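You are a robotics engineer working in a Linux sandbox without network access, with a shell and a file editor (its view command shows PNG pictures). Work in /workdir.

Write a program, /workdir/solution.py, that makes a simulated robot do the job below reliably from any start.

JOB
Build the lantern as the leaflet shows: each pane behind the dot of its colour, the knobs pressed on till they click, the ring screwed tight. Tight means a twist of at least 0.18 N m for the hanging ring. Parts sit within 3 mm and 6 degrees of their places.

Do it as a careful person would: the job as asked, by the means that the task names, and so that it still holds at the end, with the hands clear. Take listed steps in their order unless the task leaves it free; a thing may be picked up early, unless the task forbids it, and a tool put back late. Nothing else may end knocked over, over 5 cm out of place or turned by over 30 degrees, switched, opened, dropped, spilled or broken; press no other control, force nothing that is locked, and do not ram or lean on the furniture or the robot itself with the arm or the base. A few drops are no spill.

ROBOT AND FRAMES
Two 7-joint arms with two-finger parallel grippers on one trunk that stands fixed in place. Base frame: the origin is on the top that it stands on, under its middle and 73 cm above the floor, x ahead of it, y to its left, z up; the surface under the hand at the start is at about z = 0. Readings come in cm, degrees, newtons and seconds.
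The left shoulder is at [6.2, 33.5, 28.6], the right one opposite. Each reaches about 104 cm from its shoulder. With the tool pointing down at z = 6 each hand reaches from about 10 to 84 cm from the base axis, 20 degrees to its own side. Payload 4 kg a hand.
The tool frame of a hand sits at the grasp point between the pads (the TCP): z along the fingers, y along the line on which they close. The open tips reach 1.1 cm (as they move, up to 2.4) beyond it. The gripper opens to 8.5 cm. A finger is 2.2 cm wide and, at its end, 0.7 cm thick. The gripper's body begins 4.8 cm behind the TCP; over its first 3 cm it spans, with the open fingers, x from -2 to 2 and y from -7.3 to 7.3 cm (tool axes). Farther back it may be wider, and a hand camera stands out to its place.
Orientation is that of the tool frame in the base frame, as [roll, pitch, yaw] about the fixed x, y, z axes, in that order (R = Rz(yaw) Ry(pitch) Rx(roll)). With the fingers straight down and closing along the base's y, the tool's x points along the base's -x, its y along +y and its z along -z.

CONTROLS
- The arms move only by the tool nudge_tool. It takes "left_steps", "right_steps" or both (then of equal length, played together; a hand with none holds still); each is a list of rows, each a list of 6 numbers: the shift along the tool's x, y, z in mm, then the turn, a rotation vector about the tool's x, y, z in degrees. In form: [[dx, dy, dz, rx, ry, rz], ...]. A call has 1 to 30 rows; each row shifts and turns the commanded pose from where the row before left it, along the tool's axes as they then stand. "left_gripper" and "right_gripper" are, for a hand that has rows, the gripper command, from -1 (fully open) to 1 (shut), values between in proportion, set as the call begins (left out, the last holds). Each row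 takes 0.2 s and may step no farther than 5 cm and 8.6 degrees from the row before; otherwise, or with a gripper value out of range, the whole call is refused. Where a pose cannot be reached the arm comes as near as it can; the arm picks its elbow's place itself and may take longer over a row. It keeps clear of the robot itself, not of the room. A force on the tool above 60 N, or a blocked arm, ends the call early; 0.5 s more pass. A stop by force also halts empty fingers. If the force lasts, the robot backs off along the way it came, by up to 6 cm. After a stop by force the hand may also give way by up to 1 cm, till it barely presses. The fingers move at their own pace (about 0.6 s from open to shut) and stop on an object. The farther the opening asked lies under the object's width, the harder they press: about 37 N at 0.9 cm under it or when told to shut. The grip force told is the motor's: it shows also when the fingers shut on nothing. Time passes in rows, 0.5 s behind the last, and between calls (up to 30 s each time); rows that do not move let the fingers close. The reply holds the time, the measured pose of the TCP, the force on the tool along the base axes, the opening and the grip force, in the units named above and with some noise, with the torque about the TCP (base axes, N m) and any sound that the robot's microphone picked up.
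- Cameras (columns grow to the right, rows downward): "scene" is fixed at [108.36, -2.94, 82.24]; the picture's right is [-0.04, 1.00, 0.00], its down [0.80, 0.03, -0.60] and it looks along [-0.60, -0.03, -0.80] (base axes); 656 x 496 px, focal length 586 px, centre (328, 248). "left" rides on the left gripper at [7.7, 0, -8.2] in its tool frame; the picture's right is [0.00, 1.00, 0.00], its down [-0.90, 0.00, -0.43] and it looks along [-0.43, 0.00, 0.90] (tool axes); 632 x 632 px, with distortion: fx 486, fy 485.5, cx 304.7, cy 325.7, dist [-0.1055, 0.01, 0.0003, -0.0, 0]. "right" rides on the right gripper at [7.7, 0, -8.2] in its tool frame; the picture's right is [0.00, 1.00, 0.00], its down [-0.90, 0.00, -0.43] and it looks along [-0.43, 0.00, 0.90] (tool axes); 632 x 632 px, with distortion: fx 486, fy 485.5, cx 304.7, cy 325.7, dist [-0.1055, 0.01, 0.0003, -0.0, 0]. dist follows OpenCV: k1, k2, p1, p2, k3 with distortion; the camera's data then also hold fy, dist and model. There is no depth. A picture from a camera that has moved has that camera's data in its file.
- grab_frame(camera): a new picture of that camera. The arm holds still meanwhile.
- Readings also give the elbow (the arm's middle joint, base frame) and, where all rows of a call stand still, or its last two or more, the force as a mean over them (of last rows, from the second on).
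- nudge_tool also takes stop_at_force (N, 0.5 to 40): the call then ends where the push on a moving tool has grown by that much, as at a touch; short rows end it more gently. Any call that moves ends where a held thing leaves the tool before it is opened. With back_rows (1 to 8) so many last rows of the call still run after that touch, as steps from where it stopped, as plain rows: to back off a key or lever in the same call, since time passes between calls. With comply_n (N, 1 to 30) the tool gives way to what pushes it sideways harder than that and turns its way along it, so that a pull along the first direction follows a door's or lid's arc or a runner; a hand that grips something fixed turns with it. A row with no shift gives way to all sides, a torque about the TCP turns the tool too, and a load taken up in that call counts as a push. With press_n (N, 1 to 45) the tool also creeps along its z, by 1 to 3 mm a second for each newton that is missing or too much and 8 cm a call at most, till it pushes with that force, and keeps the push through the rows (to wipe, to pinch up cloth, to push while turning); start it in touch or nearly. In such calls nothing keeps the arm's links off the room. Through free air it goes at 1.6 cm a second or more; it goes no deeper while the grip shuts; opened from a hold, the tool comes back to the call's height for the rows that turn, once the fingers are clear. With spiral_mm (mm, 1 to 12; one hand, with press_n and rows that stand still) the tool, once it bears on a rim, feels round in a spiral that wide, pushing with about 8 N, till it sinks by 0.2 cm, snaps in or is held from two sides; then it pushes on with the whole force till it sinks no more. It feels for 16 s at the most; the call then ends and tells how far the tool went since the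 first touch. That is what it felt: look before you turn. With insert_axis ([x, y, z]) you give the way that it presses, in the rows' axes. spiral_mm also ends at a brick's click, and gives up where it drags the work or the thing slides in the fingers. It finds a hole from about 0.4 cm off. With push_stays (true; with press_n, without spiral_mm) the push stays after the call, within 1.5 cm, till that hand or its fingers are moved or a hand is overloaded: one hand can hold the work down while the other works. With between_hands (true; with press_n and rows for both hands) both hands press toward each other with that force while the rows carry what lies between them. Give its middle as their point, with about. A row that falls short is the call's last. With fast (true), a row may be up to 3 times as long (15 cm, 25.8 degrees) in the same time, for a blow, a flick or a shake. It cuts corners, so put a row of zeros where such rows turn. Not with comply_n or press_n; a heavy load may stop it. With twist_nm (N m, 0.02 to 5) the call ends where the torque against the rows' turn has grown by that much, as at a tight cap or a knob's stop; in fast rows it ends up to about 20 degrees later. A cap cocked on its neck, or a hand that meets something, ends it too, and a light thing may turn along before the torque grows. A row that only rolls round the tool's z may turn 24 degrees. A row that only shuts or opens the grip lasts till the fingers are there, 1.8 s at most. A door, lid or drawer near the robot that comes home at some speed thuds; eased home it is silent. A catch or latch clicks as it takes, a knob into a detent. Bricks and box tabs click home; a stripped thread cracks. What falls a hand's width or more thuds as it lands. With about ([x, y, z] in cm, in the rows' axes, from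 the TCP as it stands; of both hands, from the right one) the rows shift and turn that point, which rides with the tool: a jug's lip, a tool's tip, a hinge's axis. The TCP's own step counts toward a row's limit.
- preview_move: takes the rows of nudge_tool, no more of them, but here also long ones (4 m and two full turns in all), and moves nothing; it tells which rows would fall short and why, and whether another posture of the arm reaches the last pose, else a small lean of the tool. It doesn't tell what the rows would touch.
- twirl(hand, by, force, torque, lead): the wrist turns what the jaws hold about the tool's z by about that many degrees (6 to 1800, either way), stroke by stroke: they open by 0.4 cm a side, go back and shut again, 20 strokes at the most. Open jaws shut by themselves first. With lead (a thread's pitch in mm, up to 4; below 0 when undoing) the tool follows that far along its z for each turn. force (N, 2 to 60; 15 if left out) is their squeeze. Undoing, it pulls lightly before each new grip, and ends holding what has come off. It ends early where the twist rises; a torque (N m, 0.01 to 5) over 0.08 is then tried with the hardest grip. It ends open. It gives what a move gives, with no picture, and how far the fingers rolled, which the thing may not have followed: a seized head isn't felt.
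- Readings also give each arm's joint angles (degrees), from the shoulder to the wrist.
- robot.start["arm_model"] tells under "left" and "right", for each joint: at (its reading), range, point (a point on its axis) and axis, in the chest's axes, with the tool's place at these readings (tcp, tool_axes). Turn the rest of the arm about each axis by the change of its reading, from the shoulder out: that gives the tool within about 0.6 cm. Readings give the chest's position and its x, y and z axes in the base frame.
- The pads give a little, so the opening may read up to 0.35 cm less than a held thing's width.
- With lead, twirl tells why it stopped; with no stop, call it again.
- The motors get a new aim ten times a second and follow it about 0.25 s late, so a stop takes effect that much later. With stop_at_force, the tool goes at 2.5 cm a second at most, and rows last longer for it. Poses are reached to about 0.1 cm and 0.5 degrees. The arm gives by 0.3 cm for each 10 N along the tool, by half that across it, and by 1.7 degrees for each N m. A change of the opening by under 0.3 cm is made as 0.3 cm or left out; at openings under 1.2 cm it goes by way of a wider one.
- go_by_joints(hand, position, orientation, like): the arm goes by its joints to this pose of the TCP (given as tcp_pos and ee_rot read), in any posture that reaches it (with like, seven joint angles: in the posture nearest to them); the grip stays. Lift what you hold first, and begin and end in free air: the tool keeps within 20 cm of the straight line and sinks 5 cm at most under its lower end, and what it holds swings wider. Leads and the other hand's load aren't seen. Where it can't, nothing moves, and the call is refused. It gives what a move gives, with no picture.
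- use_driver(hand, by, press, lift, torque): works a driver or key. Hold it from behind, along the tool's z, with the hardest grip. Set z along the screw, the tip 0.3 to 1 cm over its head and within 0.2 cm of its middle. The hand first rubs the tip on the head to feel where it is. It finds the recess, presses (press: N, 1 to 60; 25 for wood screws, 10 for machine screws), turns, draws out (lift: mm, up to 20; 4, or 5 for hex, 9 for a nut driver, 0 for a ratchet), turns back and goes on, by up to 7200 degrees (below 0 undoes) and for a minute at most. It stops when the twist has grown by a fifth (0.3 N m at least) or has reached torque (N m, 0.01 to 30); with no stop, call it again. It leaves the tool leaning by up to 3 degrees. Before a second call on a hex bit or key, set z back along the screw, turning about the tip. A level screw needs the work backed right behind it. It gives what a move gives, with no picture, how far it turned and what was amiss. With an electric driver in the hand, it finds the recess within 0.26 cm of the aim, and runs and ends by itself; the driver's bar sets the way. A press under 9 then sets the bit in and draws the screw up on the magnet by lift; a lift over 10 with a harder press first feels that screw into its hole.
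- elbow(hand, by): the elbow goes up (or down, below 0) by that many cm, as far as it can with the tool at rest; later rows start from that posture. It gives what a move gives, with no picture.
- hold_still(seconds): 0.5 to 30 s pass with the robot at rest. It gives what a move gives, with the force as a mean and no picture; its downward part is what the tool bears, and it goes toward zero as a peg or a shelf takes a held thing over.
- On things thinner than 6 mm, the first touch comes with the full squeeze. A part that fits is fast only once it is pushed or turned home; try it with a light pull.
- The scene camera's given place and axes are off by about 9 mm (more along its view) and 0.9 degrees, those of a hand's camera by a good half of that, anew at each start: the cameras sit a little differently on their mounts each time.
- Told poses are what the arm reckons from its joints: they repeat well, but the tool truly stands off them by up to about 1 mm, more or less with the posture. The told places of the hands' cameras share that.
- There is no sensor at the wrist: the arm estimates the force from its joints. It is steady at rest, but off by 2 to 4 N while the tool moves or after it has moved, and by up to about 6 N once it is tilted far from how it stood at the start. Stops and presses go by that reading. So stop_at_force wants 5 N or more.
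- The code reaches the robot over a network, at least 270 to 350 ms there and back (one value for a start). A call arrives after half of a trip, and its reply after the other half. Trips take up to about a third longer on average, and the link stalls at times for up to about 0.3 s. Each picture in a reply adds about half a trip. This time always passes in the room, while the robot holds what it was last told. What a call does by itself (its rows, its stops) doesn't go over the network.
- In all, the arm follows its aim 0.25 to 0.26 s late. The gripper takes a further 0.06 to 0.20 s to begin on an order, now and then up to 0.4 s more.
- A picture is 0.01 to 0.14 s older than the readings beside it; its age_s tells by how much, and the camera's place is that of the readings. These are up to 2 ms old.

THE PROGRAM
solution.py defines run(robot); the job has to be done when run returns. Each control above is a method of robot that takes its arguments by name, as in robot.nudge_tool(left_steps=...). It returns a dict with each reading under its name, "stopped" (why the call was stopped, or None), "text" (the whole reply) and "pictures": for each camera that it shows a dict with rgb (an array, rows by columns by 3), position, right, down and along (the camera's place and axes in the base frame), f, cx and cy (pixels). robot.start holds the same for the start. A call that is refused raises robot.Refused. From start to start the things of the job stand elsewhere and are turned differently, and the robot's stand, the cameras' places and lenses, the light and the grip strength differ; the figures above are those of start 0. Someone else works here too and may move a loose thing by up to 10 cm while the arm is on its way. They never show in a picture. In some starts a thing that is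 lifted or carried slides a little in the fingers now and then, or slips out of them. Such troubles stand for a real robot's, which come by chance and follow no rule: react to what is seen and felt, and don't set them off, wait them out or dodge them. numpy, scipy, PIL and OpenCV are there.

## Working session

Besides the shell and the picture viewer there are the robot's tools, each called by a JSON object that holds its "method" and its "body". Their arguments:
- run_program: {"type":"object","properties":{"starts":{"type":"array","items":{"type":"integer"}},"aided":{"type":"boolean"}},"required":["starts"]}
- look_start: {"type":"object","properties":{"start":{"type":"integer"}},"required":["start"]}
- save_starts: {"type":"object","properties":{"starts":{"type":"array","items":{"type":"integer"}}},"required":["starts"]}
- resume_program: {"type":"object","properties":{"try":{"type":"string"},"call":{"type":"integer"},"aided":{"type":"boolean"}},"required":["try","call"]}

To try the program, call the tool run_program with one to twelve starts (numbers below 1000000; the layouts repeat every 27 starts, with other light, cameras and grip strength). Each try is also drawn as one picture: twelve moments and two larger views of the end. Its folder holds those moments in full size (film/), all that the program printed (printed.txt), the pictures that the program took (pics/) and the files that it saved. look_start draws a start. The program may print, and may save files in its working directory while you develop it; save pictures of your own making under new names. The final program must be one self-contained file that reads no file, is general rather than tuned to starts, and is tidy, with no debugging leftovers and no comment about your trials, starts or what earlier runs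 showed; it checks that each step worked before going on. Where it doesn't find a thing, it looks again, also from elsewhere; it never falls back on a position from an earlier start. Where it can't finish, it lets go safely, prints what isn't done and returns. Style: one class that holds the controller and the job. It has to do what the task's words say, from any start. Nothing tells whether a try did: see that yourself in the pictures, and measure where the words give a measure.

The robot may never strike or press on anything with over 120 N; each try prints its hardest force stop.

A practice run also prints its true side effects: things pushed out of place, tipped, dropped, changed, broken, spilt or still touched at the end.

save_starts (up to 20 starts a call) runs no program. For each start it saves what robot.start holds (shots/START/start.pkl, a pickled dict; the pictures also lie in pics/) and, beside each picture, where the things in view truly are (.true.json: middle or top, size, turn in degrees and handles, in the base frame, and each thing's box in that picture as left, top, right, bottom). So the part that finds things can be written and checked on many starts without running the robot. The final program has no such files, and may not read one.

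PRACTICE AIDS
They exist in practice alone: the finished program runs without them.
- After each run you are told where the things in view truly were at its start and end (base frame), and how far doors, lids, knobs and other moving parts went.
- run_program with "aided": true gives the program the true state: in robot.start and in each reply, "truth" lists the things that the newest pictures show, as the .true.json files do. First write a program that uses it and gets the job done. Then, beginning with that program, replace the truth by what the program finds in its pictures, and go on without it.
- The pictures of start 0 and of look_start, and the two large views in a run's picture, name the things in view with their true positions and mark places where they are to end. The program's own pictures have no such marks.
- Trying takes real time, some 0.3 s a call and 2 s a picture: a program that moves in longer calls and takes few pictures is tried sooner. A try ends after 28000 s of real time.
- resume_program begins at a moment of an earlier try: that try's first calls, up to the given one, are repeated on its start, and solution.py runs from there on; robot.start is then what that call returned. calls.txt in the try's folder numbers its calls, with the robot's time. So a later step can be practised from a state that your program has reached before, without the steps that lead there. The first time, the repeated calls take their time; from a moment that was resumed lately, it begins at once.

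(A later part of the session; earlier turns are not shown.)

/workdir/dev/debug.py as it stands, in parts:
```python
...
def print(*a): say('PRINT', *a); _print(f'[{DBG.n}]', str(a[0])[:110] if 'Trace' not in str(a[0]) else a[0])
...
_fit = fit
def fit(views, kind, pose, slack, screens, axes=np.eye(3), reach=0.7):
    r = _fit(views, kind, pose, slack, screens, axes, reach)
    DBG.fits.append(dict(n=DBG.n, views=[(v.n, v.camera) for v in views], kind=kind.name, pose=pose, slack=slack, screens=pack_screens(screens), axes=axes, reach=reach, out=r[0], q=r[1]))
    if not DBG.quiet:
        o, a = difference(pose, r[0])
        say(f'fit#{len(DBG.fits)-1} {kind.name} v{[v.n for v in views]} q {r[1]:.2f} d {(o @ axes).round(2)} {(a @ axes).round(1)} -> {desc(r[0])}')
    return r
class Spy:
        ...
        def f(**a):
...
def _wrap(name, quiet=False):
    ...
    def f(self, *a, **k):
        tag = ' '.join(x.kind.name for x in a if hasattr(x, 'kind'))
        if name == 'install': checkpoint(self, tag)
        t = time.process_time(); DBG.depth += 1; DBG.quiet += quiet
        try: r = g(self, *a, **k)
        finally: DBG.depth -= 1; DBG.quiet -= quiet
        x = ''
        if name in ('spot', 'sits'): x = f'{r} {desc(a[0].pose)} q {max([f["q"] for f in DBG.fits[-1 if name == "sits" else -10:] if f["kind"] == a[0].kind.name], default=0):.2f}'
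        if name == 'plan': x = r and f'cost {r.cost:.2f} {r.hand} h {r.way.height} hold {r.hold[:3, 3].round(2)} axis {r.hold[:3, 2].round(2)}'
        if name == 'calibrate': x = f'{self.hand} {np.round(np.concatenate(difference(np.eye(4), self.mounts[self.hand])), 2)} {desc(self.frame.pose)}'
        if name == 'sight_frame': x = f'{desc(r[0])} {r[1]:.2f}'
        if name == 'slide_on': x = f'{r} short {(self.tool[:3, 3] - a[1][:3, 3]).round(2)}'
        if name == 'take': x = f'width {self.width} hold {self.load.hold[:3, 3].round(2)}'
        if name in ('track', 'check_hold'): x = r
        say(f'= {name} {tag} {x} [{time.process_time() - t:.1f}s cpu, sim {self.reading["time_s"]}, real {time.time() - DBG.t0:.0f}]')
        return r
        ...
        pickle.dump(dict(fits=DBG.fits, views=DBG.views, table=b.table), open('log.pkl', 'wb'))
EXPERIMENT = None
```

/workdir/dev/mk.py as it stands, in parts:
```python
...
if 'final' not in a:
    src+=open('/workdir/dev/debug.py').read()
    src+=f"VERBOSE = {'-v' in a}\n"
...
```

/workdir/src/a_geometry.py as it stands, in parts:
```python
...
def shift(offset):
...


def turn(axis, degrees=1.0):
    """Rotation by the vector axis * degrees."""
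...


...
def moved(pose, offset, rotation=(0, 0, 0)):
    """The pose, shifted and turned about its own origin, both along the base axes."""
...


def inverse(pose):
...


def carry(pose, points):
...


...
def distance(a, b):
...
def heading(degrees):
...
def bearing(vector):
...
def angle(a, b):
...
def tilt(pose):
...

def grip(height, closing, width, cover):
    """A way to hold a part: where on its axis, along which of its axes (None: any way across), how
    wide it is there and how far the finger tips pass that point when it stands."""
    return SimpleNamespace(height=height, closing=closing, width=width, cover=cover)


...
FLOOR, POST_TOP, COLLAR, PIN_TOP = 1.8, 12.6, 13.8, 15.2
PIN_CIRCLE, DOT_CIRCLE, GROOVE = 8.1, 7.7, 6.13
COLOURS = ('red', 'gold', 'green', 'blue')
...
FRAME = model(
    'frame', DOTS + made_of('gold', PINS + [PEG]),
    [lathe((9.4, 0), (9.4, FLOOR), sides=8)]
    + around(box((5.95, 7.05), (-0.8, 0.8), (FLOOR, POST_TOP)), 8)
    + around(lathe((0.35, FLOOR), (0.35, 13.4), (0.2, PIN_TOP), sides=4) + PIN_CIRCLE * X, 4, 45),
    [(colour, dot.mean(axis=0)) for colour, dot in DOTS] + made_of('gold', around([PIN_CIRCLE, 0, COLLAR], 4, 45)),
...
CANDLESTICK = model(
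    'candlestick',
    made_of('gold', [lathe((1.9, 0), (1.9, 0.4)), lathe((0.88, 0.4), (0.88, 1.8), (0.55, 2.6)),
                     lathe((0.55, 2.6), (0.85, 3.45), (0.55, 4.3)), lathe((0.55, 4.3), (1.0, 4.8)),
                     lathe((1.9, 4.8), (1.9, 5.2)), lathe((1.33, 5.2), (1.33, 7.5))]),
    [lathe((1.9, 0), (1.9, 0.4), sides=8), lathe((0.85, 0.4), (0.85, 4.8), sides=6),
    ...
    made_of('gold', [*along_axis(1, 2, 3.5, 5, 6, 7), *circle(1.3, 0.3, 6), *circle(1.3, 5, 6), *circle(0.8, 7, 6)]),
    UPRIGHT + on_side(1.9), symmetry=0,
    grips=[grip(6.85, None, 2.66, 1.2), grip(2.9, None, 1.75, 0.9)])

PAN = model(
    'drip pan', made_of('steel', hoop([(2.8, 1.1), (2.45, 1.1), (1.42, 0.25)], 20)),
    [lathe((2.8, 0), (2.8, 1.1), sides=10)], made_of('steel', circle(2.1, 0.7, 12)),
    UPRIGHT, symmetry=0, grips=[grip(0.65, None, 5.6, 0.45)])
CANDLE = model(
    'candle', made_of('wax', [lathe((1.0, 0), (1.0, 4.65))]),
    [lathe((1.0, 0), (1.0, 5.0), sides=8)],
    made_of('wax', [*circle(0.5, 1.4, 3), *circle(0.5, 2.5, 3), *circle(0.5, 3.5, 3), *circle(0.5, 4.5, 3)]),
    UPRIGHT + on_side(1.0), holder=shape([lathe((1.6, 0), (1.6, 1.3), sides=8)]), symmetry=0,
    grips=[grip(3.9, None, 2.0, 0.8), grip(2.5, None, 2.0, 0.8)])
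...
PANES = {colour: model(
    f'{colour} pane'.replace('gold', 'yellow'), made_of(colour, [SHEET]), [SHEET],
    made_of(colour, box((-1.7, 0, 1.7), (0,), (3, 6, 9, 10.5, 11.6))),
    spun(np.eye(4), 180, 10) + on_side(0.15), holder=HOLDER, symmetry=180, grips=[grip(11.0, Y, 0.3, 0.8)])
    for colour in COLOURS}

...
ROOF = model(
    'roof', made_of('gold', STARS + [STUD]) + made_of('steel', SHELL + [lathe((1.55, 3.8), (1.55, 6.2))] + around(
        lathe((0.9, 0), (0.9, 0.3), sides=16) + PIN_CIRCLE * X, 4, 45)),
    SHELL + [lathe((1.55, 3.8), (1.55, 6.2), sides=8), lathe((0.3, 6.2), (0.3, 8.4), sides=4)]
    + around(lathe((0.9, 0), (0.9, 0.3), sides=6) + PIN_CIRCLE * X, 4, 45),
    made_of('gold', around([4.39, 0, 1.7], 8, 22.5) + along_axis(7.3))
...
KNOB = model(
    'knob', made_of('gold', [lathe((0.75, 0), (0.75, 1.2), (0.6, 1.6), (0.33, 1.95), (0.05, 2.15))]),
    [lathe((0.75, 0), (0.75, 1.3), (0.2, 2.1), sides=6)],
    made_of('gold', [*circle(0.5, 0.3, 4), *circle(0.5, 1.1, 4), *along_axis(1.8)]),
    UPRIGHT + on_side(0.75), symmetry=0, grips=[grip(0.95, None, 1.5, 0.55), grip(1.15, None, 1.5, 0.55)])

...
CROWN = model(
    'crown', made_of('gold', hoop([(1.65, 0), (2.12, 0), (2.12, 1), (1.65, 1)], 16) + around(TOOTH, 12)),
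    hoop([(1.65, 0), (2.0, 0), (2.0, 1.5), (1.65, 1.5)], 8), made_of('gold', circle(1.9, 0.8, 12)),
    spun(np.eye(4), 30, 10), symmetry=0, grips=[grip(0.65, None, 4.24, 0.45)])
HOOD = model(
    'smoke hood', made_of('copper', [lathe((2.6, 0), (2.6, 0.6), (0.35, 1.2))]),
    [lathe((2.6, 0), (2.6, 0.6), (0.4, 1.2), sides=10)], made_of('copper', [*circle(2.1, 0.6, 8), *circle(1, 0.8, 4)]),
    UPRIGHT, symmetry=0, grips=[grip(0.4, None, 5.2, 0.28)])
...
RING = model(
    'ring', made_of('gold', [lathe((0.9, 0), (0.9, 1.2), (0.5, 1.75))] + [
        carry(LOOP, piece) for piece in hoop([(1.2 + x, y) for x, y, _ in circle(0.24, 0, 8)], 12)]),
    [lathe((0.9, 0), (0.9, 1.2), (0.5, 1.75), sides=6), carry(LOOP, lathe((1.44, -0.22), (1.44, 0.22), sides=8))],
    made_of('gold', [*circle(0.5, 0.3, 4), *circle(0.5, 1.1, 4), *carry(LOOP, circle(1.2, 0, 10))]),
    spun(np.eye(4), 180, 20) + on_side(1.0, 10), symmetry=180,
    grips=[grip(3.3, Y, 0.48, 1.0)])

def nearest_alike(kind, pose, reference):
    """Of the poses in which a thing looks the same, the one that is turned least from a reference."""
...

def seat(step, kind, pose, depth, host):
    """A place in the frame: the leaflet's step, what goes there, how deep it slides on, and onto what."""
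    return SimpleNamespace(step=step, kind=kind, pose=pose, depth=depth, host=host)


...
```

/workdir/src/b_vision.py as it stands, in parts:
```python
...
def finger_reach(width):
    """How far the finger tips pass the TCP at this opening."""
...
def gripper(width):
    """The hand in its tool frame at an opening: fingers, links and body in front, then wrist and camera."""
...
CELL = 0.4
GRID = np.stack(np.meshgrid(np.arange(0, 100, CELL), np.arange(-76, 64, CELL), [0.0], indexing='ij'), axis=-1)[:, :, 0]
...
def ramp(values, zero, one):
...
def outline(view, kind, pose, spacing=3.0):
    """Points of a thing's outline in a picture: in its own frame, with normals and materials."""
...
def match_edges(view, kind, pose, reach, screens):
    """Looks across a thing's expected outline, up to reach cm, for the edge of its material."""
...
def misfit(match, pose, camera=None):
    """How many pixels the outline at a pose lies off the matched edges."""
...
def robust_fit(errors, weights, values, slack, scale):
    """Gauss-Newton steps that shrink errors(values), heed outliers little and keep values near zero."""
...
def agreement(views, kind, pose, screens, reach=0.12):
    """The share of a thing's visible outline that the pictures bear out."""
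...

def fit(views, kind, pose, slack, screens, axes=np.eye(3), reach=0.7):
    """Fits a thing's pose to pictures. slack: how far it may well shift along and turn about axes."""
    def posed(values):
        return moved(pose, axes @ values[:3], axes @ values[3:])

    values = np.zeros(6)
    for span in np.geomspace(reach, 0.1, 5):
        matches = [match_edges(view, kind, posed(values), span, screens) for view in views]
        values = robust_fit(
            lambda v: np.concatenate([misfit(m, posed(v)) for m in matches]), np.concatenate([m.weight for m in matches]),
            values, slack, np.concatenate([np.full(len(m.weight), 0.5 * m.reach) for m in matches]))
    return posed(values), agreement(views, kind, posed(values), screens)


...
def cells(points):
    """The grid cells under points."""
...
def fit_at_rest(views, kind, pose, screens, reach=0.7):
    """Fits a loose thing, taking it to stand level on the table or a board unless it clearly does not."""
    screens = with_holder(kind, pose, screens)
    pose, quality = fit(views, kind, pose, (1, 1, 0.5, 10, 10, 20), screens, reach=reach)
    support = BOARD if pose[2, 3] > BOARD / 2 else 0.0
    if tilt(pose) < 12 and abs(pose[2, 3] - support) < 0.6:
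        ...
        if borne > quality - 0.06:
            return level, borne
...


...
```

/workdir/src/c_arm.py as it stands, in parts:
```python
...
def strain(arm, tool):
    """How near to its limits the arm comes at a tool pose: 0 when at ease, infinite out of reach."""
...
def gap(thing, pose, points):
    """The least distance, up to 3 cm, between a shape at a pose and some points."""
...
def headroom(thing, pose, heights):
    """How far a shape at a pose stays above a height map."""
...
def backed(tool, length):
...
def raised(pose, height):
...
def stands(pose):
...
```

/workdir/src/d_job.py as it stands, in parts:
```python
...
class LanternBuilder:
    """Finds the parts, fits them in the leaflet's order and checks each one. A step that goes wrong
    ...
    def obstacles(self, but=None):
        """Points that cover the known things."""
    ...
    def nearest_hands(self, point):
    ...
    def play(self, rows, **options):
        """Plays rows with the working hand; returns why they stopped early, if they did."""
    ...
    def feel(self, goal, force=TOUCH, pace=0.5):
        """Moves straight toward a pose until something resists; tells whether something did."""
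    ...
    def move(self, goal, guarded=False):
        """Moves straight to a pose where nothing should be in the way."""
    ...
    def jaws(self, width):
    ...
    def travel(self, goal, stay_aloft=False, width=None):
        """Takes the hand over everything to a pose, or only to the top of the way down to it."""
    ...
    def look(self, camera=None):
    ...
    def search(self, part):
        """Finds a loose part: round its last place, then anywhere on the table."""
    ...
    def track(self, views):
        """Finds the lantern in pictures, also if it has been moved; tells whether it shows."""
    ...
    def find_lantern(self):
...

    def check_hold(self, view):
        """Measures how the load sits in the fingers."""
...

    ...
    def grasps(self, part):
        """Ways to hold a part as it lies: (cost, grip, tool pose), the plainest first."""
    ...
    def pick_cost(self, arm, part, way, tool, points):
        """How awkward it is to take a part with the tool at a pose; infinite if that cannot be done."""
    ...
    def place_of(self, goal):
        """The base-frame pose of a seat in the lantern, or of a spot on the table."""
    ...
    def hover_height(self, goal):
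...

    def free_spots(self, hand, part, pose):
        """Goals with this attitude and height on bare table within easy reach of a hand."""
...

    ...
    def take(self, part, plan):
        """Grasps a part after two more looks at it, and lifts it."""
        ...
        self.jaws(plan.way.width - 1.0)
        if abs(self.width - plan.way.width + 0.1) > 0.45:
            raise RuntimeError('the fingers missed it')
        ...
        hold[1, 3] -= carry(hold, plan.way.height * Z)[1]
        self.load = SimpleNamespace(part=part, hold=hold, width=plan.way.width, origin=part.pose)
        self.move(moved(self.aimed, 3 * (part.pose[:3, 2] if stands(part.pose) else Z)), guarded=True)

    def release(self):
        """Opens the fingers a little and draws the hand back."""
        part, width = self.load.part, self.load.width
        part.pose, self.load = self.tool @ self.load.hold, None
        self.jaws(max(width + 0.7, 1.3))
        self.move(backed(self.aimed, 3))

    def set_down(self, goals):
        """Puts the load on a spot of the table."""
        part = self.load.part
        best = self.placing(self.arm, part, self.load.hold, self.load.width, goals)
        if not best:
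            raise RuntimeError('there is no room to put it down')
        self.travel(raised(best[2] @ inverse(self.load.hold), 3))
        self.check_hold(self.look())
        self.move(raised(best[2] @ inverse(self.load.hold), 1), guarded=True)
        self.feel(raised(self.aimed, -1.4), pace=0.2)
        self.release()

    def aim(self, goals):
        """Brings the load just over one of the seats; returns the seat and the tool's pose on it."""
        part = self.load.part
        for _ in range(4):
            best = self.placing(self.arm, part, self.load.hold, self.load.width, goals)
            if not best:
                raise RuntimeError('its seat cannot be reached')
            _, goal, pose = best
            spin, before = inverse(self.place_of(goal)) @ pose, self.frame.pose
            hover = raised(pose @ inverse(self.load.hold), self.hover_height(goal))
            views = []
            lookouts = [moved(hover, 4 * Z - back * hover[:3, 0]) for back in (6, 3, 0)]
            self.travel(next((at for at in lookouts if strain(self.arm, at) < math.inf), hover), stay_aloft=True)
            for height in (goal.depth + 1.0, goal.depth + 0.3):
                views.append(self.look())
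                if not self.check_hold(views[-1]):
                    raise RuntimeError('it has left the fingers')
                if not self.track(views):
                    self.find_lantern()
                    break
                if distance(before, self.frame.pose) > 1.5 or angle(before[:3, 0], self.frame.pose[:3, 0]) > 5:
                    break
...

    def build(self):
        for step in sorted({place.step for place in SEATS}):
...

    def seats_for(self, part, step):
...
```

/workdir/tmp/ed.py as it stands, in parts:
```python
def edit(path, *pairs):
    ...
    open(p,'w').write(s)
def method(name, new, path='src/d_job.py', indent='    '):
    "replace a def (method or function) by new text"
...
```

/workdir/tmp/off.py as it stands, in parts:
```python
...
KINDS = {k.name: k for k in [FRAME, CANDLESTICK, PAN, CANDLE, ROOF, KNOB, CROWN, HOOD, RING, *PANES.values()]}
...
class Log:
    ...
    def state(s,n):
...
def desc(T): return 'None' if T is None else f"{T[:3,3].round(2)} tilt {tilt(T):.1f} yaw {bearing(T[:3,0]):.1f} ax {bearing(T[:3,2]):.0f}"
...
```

```bash
cd /workdir && python - <<'E'
exec(open('/workdir/tmp/ed.py').read())
method('fit', '''
def fit(views, kind, pose, slack, screens, hinge=None, reach=0.7):
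    """Fits a thing's pose to pictures. slack: how far it may well shift along and turn about the axes
    of hinge. A seventh unknown takes up by how many pixels the pictures swell its outline."""
    hinge = shift(pose[:3, 3]) if hinge is None else hinge
    local = inverse(hinge) @ pose

    def posed(values):
        return hinge @ shift(values[:3]) @ turn(values[3:6]) @ local

    values = np.zeros(7)
    for span in np.geomspace(reach, 0.1, 5):
        matches = [match_edges(view, kind, posed(values), span, screens) for view in views]
        values = robust_fit(
            lambda v: np.concatenate([misfit(match, posed(v)) for match in matches]) + v[6],
            np.concatenate([match.weight for match in matches]), values, (*slack, 0.7),
            np.concatenate([np.full(len(match.weight), 0.5 * match.reach) for match in matches]))
    return posed(values), agreement(views, kind, posed(values), screens)
''', 'src/b_vision.py', '')
edit('src/b_vision.py', "    pose, quality = fit(views, kind, pose, (1, 1, 0.5, 10, 10, 20), screens, reach=reach)\n",
"    slack = (1, 1, 0.5, 10, 10, 20) if len(views) > 1 else (1, 1, 0.02, 0.2, 0.2, 20)\n    pose, quality = fit(views, kind, pose, slack, screens, reach=reach)\n")
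edit('dev/debug.py', "def fit(views, kind, pose, slack, screens, axes=np.eye(3), reach=0.7):\n    r = _fit(views, kind, pose, slack, screens, axes, reach)\n",
 "def fit(views, kind, pose, slack, screens, hinge=None, reach=0.7):\n    r = _fit(views, kind, pose, slack, screens, hinge, reach); axes = np.eye(3) if hinge is None else hinge[:3, :3]\n", "axes=axes, reach", "hinge=hinge, reach")
edit('src/a_geometry.py',
'''def grip(height, closing, width, cover):
    """A way to hold a part: where on its axis, along which of its axes (None: any way across), how
    wide it is there and how far the finger tips pass that point when it stands."""
    return SimpleNamespace(height=height, closing=closing, width=width, cover=cover)
''', '''def grip(height, closing, width, cover, early=0.0):
    """A way to hold a part: where on its axis, along which of its axes (None: any way across), how
    wide it is there, how far the finger tips pass that point, and how high over its seat the part
    has to be left to slide down by itself."""
    return SimpleNamespace(height=height, closing=closing, width=width, cover=cover, early=early)
''',
"symmetry=180, grips=[grip(11.0, Y, 0.3, 0.8)])", "symmetry=180,\n    grips=[grip(11.0, Y, 0.3, 0.8), grip(10.8, X, 4.4, 0.11, 4.5), grip(10.8, X, 4.4, 0.11, 6.5)])",
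"symmetry=0, grips=[grip(0.95, None, 1.5, 0.55), grip(1.15, None, 1.5, 0.55)])", "symmetry=0,\n    grips=[grip(0.95, None, 1.5, 0.55), grip(1.15, None, 1.5, 0.55), grip(1.07, Z, 2.15, 0.55)])",
"grips=[grip(3.3, Y, 0.48, 1.0)])", "grips=[grip(3.3, Y, 0.48, 1.0), grip(3.05, X, 2.88, 0.5)])")
s=open('/workdir/src/a_geometry.py').read()
s=s[:s.index('def seat(')]+'''def seat(step, kind, pose, host=None, depth=0.0, caught=0.0):
    """A place for a part: the leaflet's step, what goes there, its pose in the frame, onto what it
    slides, from how high, and from which height on it can no longer fall off."""
    return SimpleNamespace(step=step, kind=kind, pose=pose, host=host, depth=depth, caught=caught)


SEATS = [
    seat(2, CANDLESTICK, shift(FLOOR * Z), FRAME, 1.6, 0.8),
    seat(3, PAN, shift((FLOOR + 5.25) * Z), CANDLESTICK, 2.25, 1.4),
    seat(4, CANDLE, shift((FLOOR + 6.0) * Z), CANDLESTICK, 1.5, 0.9),
    *[seat(5, PANES[colour], turn(Z, 22.5 + 45 * i) @ shift([GROOVE, 0, FLOOR]) @ turn(Z, 90), FRAME,
           POST_TOP - FLOOR, 7.0) for i, colour in enumerate(COLOURS * 2)],
    seat(6, ROOF, shift(COLLAR * Z), FRAME, PIN_TOP - COLLAR, 0.7),
    *[seat(7, KNOB, shift(PIN_CIRCLE * heading(45 + 90 * i) + (COLLAR + 0.3) * Z), FRAME, 1.1, 0.75) for i in range(4)],
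    seat(8, CROWN, shift((COLLAR + 3.8) * Z), ROOF, 2.4, 1.4),
    seat(9, HOOD, shift((COLLAR + 6.2) * Z), ROOF, 2.2, 1.3),
    seat(10, RING, shift((COLLAR + 7.4) * Z), ROOF, 1.0, 1.3)]
'''
open('/workdir/src/a_geometry.py','w').write(s)

method('check_hold', '''
    def holding(self):
        return bool(self.load) and self.width > self.load.width - 0.18

    def check_hold(self, view):
        """Measures how the load sits in the fingers, which may have let it slide or swing."""
        part, tool = self.load.part, self.tool
        if not self.holding():
            raise RuntimeError('it has slipped out of the fingers')
        screens = self.screens(part)
        pads = tool @ shift((finger_reach(self.load.width) - 0.8) * Z)
        across, _, along = 0.05 + 0.4 * np.abs(tool[2, :3])
        firm = fit([view], part.kind, part.pose, (0.002, 0.04, 0.002, 0.25, 0.01, 0.5), screens, pads, 0.2)
        slid = fit([view], part.kind, firm[0], (across, 0.02, along, 0.1, 2, 0.3), screens, pads)
        has_slid = slid[1] > firm[1] + 0.1 and distance(slid[0], firm[0]) > 0.3
        pose, quality = slid if has_slid else firm
        if quality > 0.3:
            self.load.hold = inverse(tool) @ pose
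''')
method('placing', '''
    def placing(self, arm, part, hold, way, goals):
        """The best of the goals for a held part: (cost, goal, part's pose), or None."""
        points, wide, best = self.obstacles(part), gripper(way.width + 0.7), None
        yaws = np.arange(0, 360, part.kind.symmetry or 22.5) - (0 if part.kind.symmetry else bearing(hold[1, :3]))
        for goal in goals:
            for yaw in yaws if stands(goal.pose) else (0,):
                pose = self.place_of(goal) @ turn(Z, yaw)
                tool = raised(pose, way.early * bool(goal.host)) @ inverse(hold)
                if headroom(gripper(way.width), tool, self.table.heights) < 0.03:
                    continue
                room = min(gap(wide, at, points) for at in (tool, raised(tool, 2), raised(tool, 5), backed(tool, 3)))
                cost = float(ramp(room, 1.5, 0.0)) if room > 0.08 else math.inf
                if cost < (best[0] if best else math.inf):
                    hover = raised(pose @ inverse(hold), self.hover_height(goal))
                    cost += max(strain(arm, at) for at in (tool, hover, backed(tool, 3)))
                    if cost < (best[0] if best else math.inf):
                        best = cost, goal, pose
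        return best
''')
method('plan', '''
    def plan(self, part, goals, hand):
        """The plainest way for a hand to take a part so that it can be put on one of the goals, or None."""
        arm, points, placings, best = self.arms[hand], self.obstacles(part), {}, None
        for cost, way, tool in self.grasps(part):
            if best and cost > best.cost:
                break
            hold = inverse(tool) @ part.pose
            key = id(way), (hold[:3, 0 if part.kind.symmetry or not stands(goals[0].pose) else 2:].round(1) + 0).tobytes()
            if placings.get(key, True) is None or way.closing is Z and stands(goals[0].pose):
                continue
            cost += self.pick_cost(arm, part, way, tool, points)
            if cost < (best.cost if best else math.inf):
                if key not in placings:
                    placings[key] = self.placing(arm, part, hold, way, goals)
                if placings[key] and cost + placings[key][0] < (best.cost if best else math.inf):
                    best = SimpleNamespace(cost=cost + placings[key][0], hand=hand, way=way, hold=hold, goals=goals)
        return best

    def choose(self, part, seats):
        """A plan that takes a part to a seat, or else stands it up, or else lays it within easier reach."""
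        hands = self.nearest_hands(part.pose[:3, 3])
        options = [(seats, hand) for hand in hands]
        for upright in (True, False)[part.kind in PANES.values():2 - stands(part.pose)]:
            options += [(self.free_spots(hand, part, upright), hand) for hand in hands]
        for goals, hand in options:
            if plan := self.plan(part, goals, hand):
                return plan
        raise RuntimeError('it cannot be grasped')
''')
method('free_spots', '''
    def free_spots(self, hand, part, upright):
        """Goals on bare table within easy reach of a hand: for a part to stand, or to lie with its top
        toward the shoulder."""
        free, shoulder = self.table.bare.copy(), self.arms[hand].shoulder
        free[cells(self.obstacles())] = False
        room = ndimage.distance_transform_edt(free) * CELL
        reach = np.linalg.norm(GRID[..., :2] - shoulder[:2], axis=-1)
        size = np.linalg.norm(np.ptp(part.kind.corners, axis=0)[:2 if upright else 3]) / 2
        merit = np.minimum(room, size + 7) - 0.2 * np.abs(reach - 55) - 100 * (room < size + 1)
        goals = []
        for _ in range(3):
            point = GRID[np.unravel_index(np.argmax(merit), merit.shape)]
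            merit[np.linalg.norm(GRID - point, axis=-1) < 8] = -200
            for aside in (0,) if upright else (0, 30, -30):
                yaw = bearing(shoulder - point) + aside - bearing(part.pose[:3, 2])
                pose = np.eye(4) if upright else turn(Z, yaw) @ part.pose
                corners = carry(pose, part.kind.corners)
                goals.append(seat(None, part.kind, moved(pose, point - [*corners.mean(axis=0)[:2], corners[:, 2].min()])))
        return goals
''')
s=open('/workdir/src/d_job.py').read()
s=s[:s.index('    def release(self):')]+'''    def release(self):
        """Opens the fingers a little and draws the hand back."""
        part, width = self.load.part, self.load.width
        part.pose, self.load = self.tool @ self.load.hold, None
        self.jaws(max(width + 0.7, 1.3))
        self.move(backed(self.aimed, 3))

    def set_down(self, goals):
        """Puts the load on a spot of the table."""
        best = self.placing(self.arm, self.load.part, self.load.hold, self.load.way, goals)
        if not best:
            raise RuntimeError('there is no room to put it down')
        self.travel(raised(best[2] @ inverse(self.load.hold), 3))
        self.check_hold(self.look())
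        self.move(raised(best[2] @ inverse(self.load.hold), 1), guarded=True)
        self.feel(raised(self.aimed, -1.4), pace=0.2)
        self.release()

    def aim(self, goals):
        """Brings the load just over one of the seats; returns the seat and the tool's pose on it."""
        part = self.load.part
        for _ in range(4):
            best = self.placing(self.arm, part, self.load.hold, self.load.way, goals)
            if not best:
                raise RuntimeError('its seat cannot be reached')
            _, goal, pose = best
            spin, before = inverse(self.place_of(goal)) @ pose, self.frame.pose
            hover = raised(pose @ inverse(self.load.hold), self.hover_height(goal))
            views = []
            lookouts = [moved(hover, 4 * Z - back * hover[:3, 0] * [1, 1, 0]) for back in (6, 3, 0)]
            self.travel(next((at for at in lookouts if strain(self.arm, at) < math.inf), hover), stay_aloft=True)
            for height in (goal.depth + 1.0, goal.depth + 0.3):
                views.append(self.look())
                self.check_hold(views[-1])
                if not self.track(views):
                    self.find_lantern()
                    break
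                if distance(before, self.frame.pose) > 1.5 or angle(before[:3, 0], self.frame.pose[:3, 0]) > 5:
                    break
                tool = self.place_of(goal) @ spin @ inverse(self.load.hold)
                if len(views) == 1:
                    self.move(raised(tool, self.hover_height(goal)), guarded=True)
                self.move(raised(tool, height), guarded=True)
            else:
                return goal, tool
        raise RuntimeError('the lantern does not stay put')

    def slide_on(self, goal, tool):
        """Lowers the load onto its seat, feeling round if it lands on a rim; returns how far it stays above it."""
        early = self.load.way.early
        self.feel(raised(tool, early or -0.4), pace=0.25 if goal.depth < 5 else 0.45)
        if (self.tool - tool)[2, 3] > goal.caught:
            self.press(8, spiral_mm=3)
            self.feel(raised(self.aimed, (tool - self.aimed)[2, 3] + (early or -0.4)), pace=0.25)
        return (self.tool - tool)[2, 3]

    def press(self, force, rows=([0.0] * 6,) * 5, **options):
        """Presses straight down with a force while rows play."""
        stopped = self.play(list(rows), press_n=force, insert_axis=(-self.tool[2, :3]).tolist(), **options)
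        self.aimed = self.tool
        return stopped

    def press_home(self, goal, tool):
        for force in (12, 20, 30, 44):
            self.press(force)
            if 'click' in self.reading['text'] or goal.kind is CANDLE and (self.tool - tool)[2, 3] < 0.15:
                return

    def screw_tight(self):
        for _ in range(16):
            self.jaws(0)
            if self.press(8, [[0, 0, 0, 0, 0, 6.0]] * 30, twist_nm=0.4):
                return
            self.jaws(4.0)
            self.move(self.aimed @ turn(Z, -90))
            self.move(self.aimed @ turn(Z, -90))

    def sits(self, part, goal):
        """Looks whether a released part sits on its seat."""
        view = self.look()
        self.track([view])
        expected = nearest_alike(part.kind, self.place_of(goal), part.pose)
        pose, quality = fit([view], part.kind, expected, (0.2, 0.2, 0.05, 2, 2, 3), self.screens(part), reach=0.4)
        part.pose = pose
        if quality > 0.3 and distance(pose, expected) < 0.3 and tilt(pose) < 5 or part.kind in (KNOB, CROWN, HOOD, RING):
            part.seat, part.pose = goal, moved(self.place_of(goal), (pose - expected)[:3, 3] * [1, 1, 0])
        return part.seat is goal

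    def install(self, part, seats):
        """One try at taking a part and fitting it, or at moving it so that the next try can."""
        if not part.sure:
            self.search(part)
        plan = self.choose(part, seats)
        self.take(part, plan)
        if plan.goals is not seats:
            self.set_down(plan.goals)
            return
        for _ in range(4):
            goal, tool = self.aim(seats)
            if self.slide_on(goal, tool) < goal.caught:
                if part.kind in (KNOB, CANDLE):
                    self.press_home(goal, tool)
                if part.kind is RING:
                    self.screw_tight()
                self.release()
                if not self.sits(part, goal):
                    part.sure = False
                    raise RuntimeError('it does not sit right')
                return
            self.move(raised(self.aimed, 2))
        raise RuntimeError('it does not go onto its seat')

    def let_go(self):
        """Leaves the fingers empty: a part that is still in them goes back where it was taken."""
        if self.holding():
            self.set_down([seat(None, self.load.part.kind, self.load.origin)])
        elif self.load:
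            self.load.part.sure, self.load = False, None
        else:
            self.jaws(self.width + 1.0)
            self.move(backed(self.aimed, 3))

'''+s[s.index('    def build(self):'):]
open('/workdir/src/d_job.py','w').write(s)
edit('src/d_job.py', "hold=hold, width=plan.way.width, origin=part.pose)", "hold=hold, way=plan.way, width=self.width, origin=part.pose)",
"if abs(self.width - plan.way.width + 0.1) > 0.45:", "if not max(plan.way.width - 0.5, 0.12) < self.width < plan.way.width + 0.35:")
edit('dev/debug.py', "x = f'{r} short {(self.tool[:3, 3] - a[1][:3, 3]).round(2)}'", "x = f'short {(self.tool[:3, 3] - a[1][:3, 3]).round(2)}'",
"EXPERIMENT = None\n", """EXPERIMENT = None
np.set_printoptions(suppress=True)
""")
E
cat > tmp/t6.py <<'E'
exec(open('/workdir/tmp/off.py').read())
def builder(run,n=None):
    L=Log(run); n=n or min(int(f.split('_')[-1][:-2]) for f in glob.glob(L.dir+'/**/state_*',recursive=True)); st=L.state(n); b=LanternBuilder.__new__(LanternBuilder)
    def thing(d): return SimpleNamespace(**{**d, 'kind': KINDS[d['kind']], 'seat': None if d['seat'] is None else SEATS[d['seat']]})
    vars(b).update(st['d']); b.frame = thing(st['frame']); b.parts = [thing(p) for p in st['parts']]; b.load = None
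    return b
def trial(b,part,goals):
    for i in range(4):
        t=time.time()
        try: r=b.choose(part,goals)
        except RuntimeError as e: print('  '*i+part.kind.name,desc(part.pose),'FAIL','%.1fs'%(time.time()-t)); return goals[0]
        c,g,pose=b.placing(b.arms[r.hand],part,r.hold,r.way,r.goals); tool=part.pose@inverse(r.hold); t2=pose@inverse(r.hold)
        print('  '*i+part.kind.name,desc(part.pose),f'cost {r.cost:.2f} (place {c:.2f}) {r.hand} h {r.way.height} w {r.way.width} lean {180-tilt(tool):.0f}->{180-tilt(t2):.0f} to {"seat" if g.host else "stand" if stands(pose) else "lie"}','%.1fs'%(time.time()-t),flush=True)
        if g.host: return g
        part.pose=pose
    return goals[0]
def dry(b,steps=range(2,11)):
    for step in steps:
        while waiting := [part for part in b.parts if not part.seat and b.seats_for(part, step)]:
            part=min(waiting,key=b.turn_of); g=trial(b,part,b.seats_for(part,step))
            part.seat=g; part.pose=b.place_of(g)
if __name__=='__main__':
    dry(builder('013_start9',353)); dry(builder('013_start0',169),[5])
E
python tmp/t6.py
```

```text
knob [ 83.67 -18.97   1.37] tilt 86.2 yaw -171.9 ax 98 cost 2.11 (place 0.00) right h 1.07 w 2.15 lean 15->15 to lie 0.9s
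  knob [-0.12 22.32  0.66] tilt 86.2 yaw 6.4 ax -84 cost 3.24 (place 0.81) left h 0.95 w 1.5 lean 45->41 to seat 2.1s
knob [69.67 -6.7   0.8 ] tilt 0.0 yaw 9.9 ax 143 cost 0.72 (place 0.72) right h 0.95 w 1.5 lean 0->0 to seat 2.7s
knob [ 73.58 -10.57   0.8 ] tilt 0.0 yaw -33.4 ax 99 cost 1.11 (place 0.72) right h 0.95 w 1.5 lean 0->0 to seat 7.1s
knob [ 77.47 -14.45   0.8 ] tilt 0.0 yaw 4.3 ax 41 cost 1.25 (place 0.75) right h 0.95 w 1.5 lean 15->15 to seat 3.1s
crown [21.91 26.55  0.8 ] tilt 0.0 yaw -10.9 ax -49 cost 2.79 (place 0.75) left h 0.65 w 4.24 lean 30->30 to seat 2.2s
smoke hood [29.09 34.56  0.8 ] tilt 0.0 yaw 1.5 ax -42 cost 2.14 (place 0.24) left h 0.4 w 5.2 lean 15->15 to seat 1.5s
ring [25.3   5.77  0.78] tilt 0.0 yaw 135.5 ax 43 cost 0.60 (place 0.14) left h 3.3 w 0.48 lean 0->0 to seat 0.2s
red pane [ 51.46 -19.56   0.83] tilt 93.1 yaw -78.6 ax -169 cost 1.73 (place 0.30) right h 10.8 w 4.4 lean 0->93 to seat 0.2s
green pane [ 58.98 -20.93   0.79] tilt 0.0 yaw 135.2 ax -118 cost 0.50 (place 0.00) right h 10.8 w 4.4 lean 0->0 to seat 0.3s
blue pane [ 64.06 -34.24   0.78] tilt 0.0 yaw 134.1 ax -74 cost 0.50 (place 0.00) right h 10.8 w 4.4 lean 0->0 to seat 0.2s
yellow pane [ 66.03 -28.     0.79] tilt 0.0 yaw 135.0 ax -161 cost 0.50 (place 0.00) right h 10.8 w 4.4 lean 0->0 to seat 0.2s
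red pane [ 65.18 -18.92   0.83] tilt 0.0 yaw 134.8 ax -109 cost 0.50 (place 0.00) right h 10.8 w 4.4 lean 0->0 to seat 0.2s
green pane [ 67.17 -12.76   0.79] tilt 0.0 yaw 133.8 ax 70 cost 0.50 (place 0.00) right h 10.8 w 4.4 lean 0->0 to seat 0.2s
blue pane [ 72.23 -25.72   0.7 ] tilt 1.4 yaw 134.9 ax -86 cost 0.51 (place 0.00) right h 10.8 w 4.4 lean 1->0 to seat 0.2s
yellow pane [ 74.14 -19.73   0.78] tilt 0.0 yaw 134.2 ax -140 cost 1.00 (place 0.00) right h 10.8 w 4.4 lean 15->15 to seat 0.6s
```

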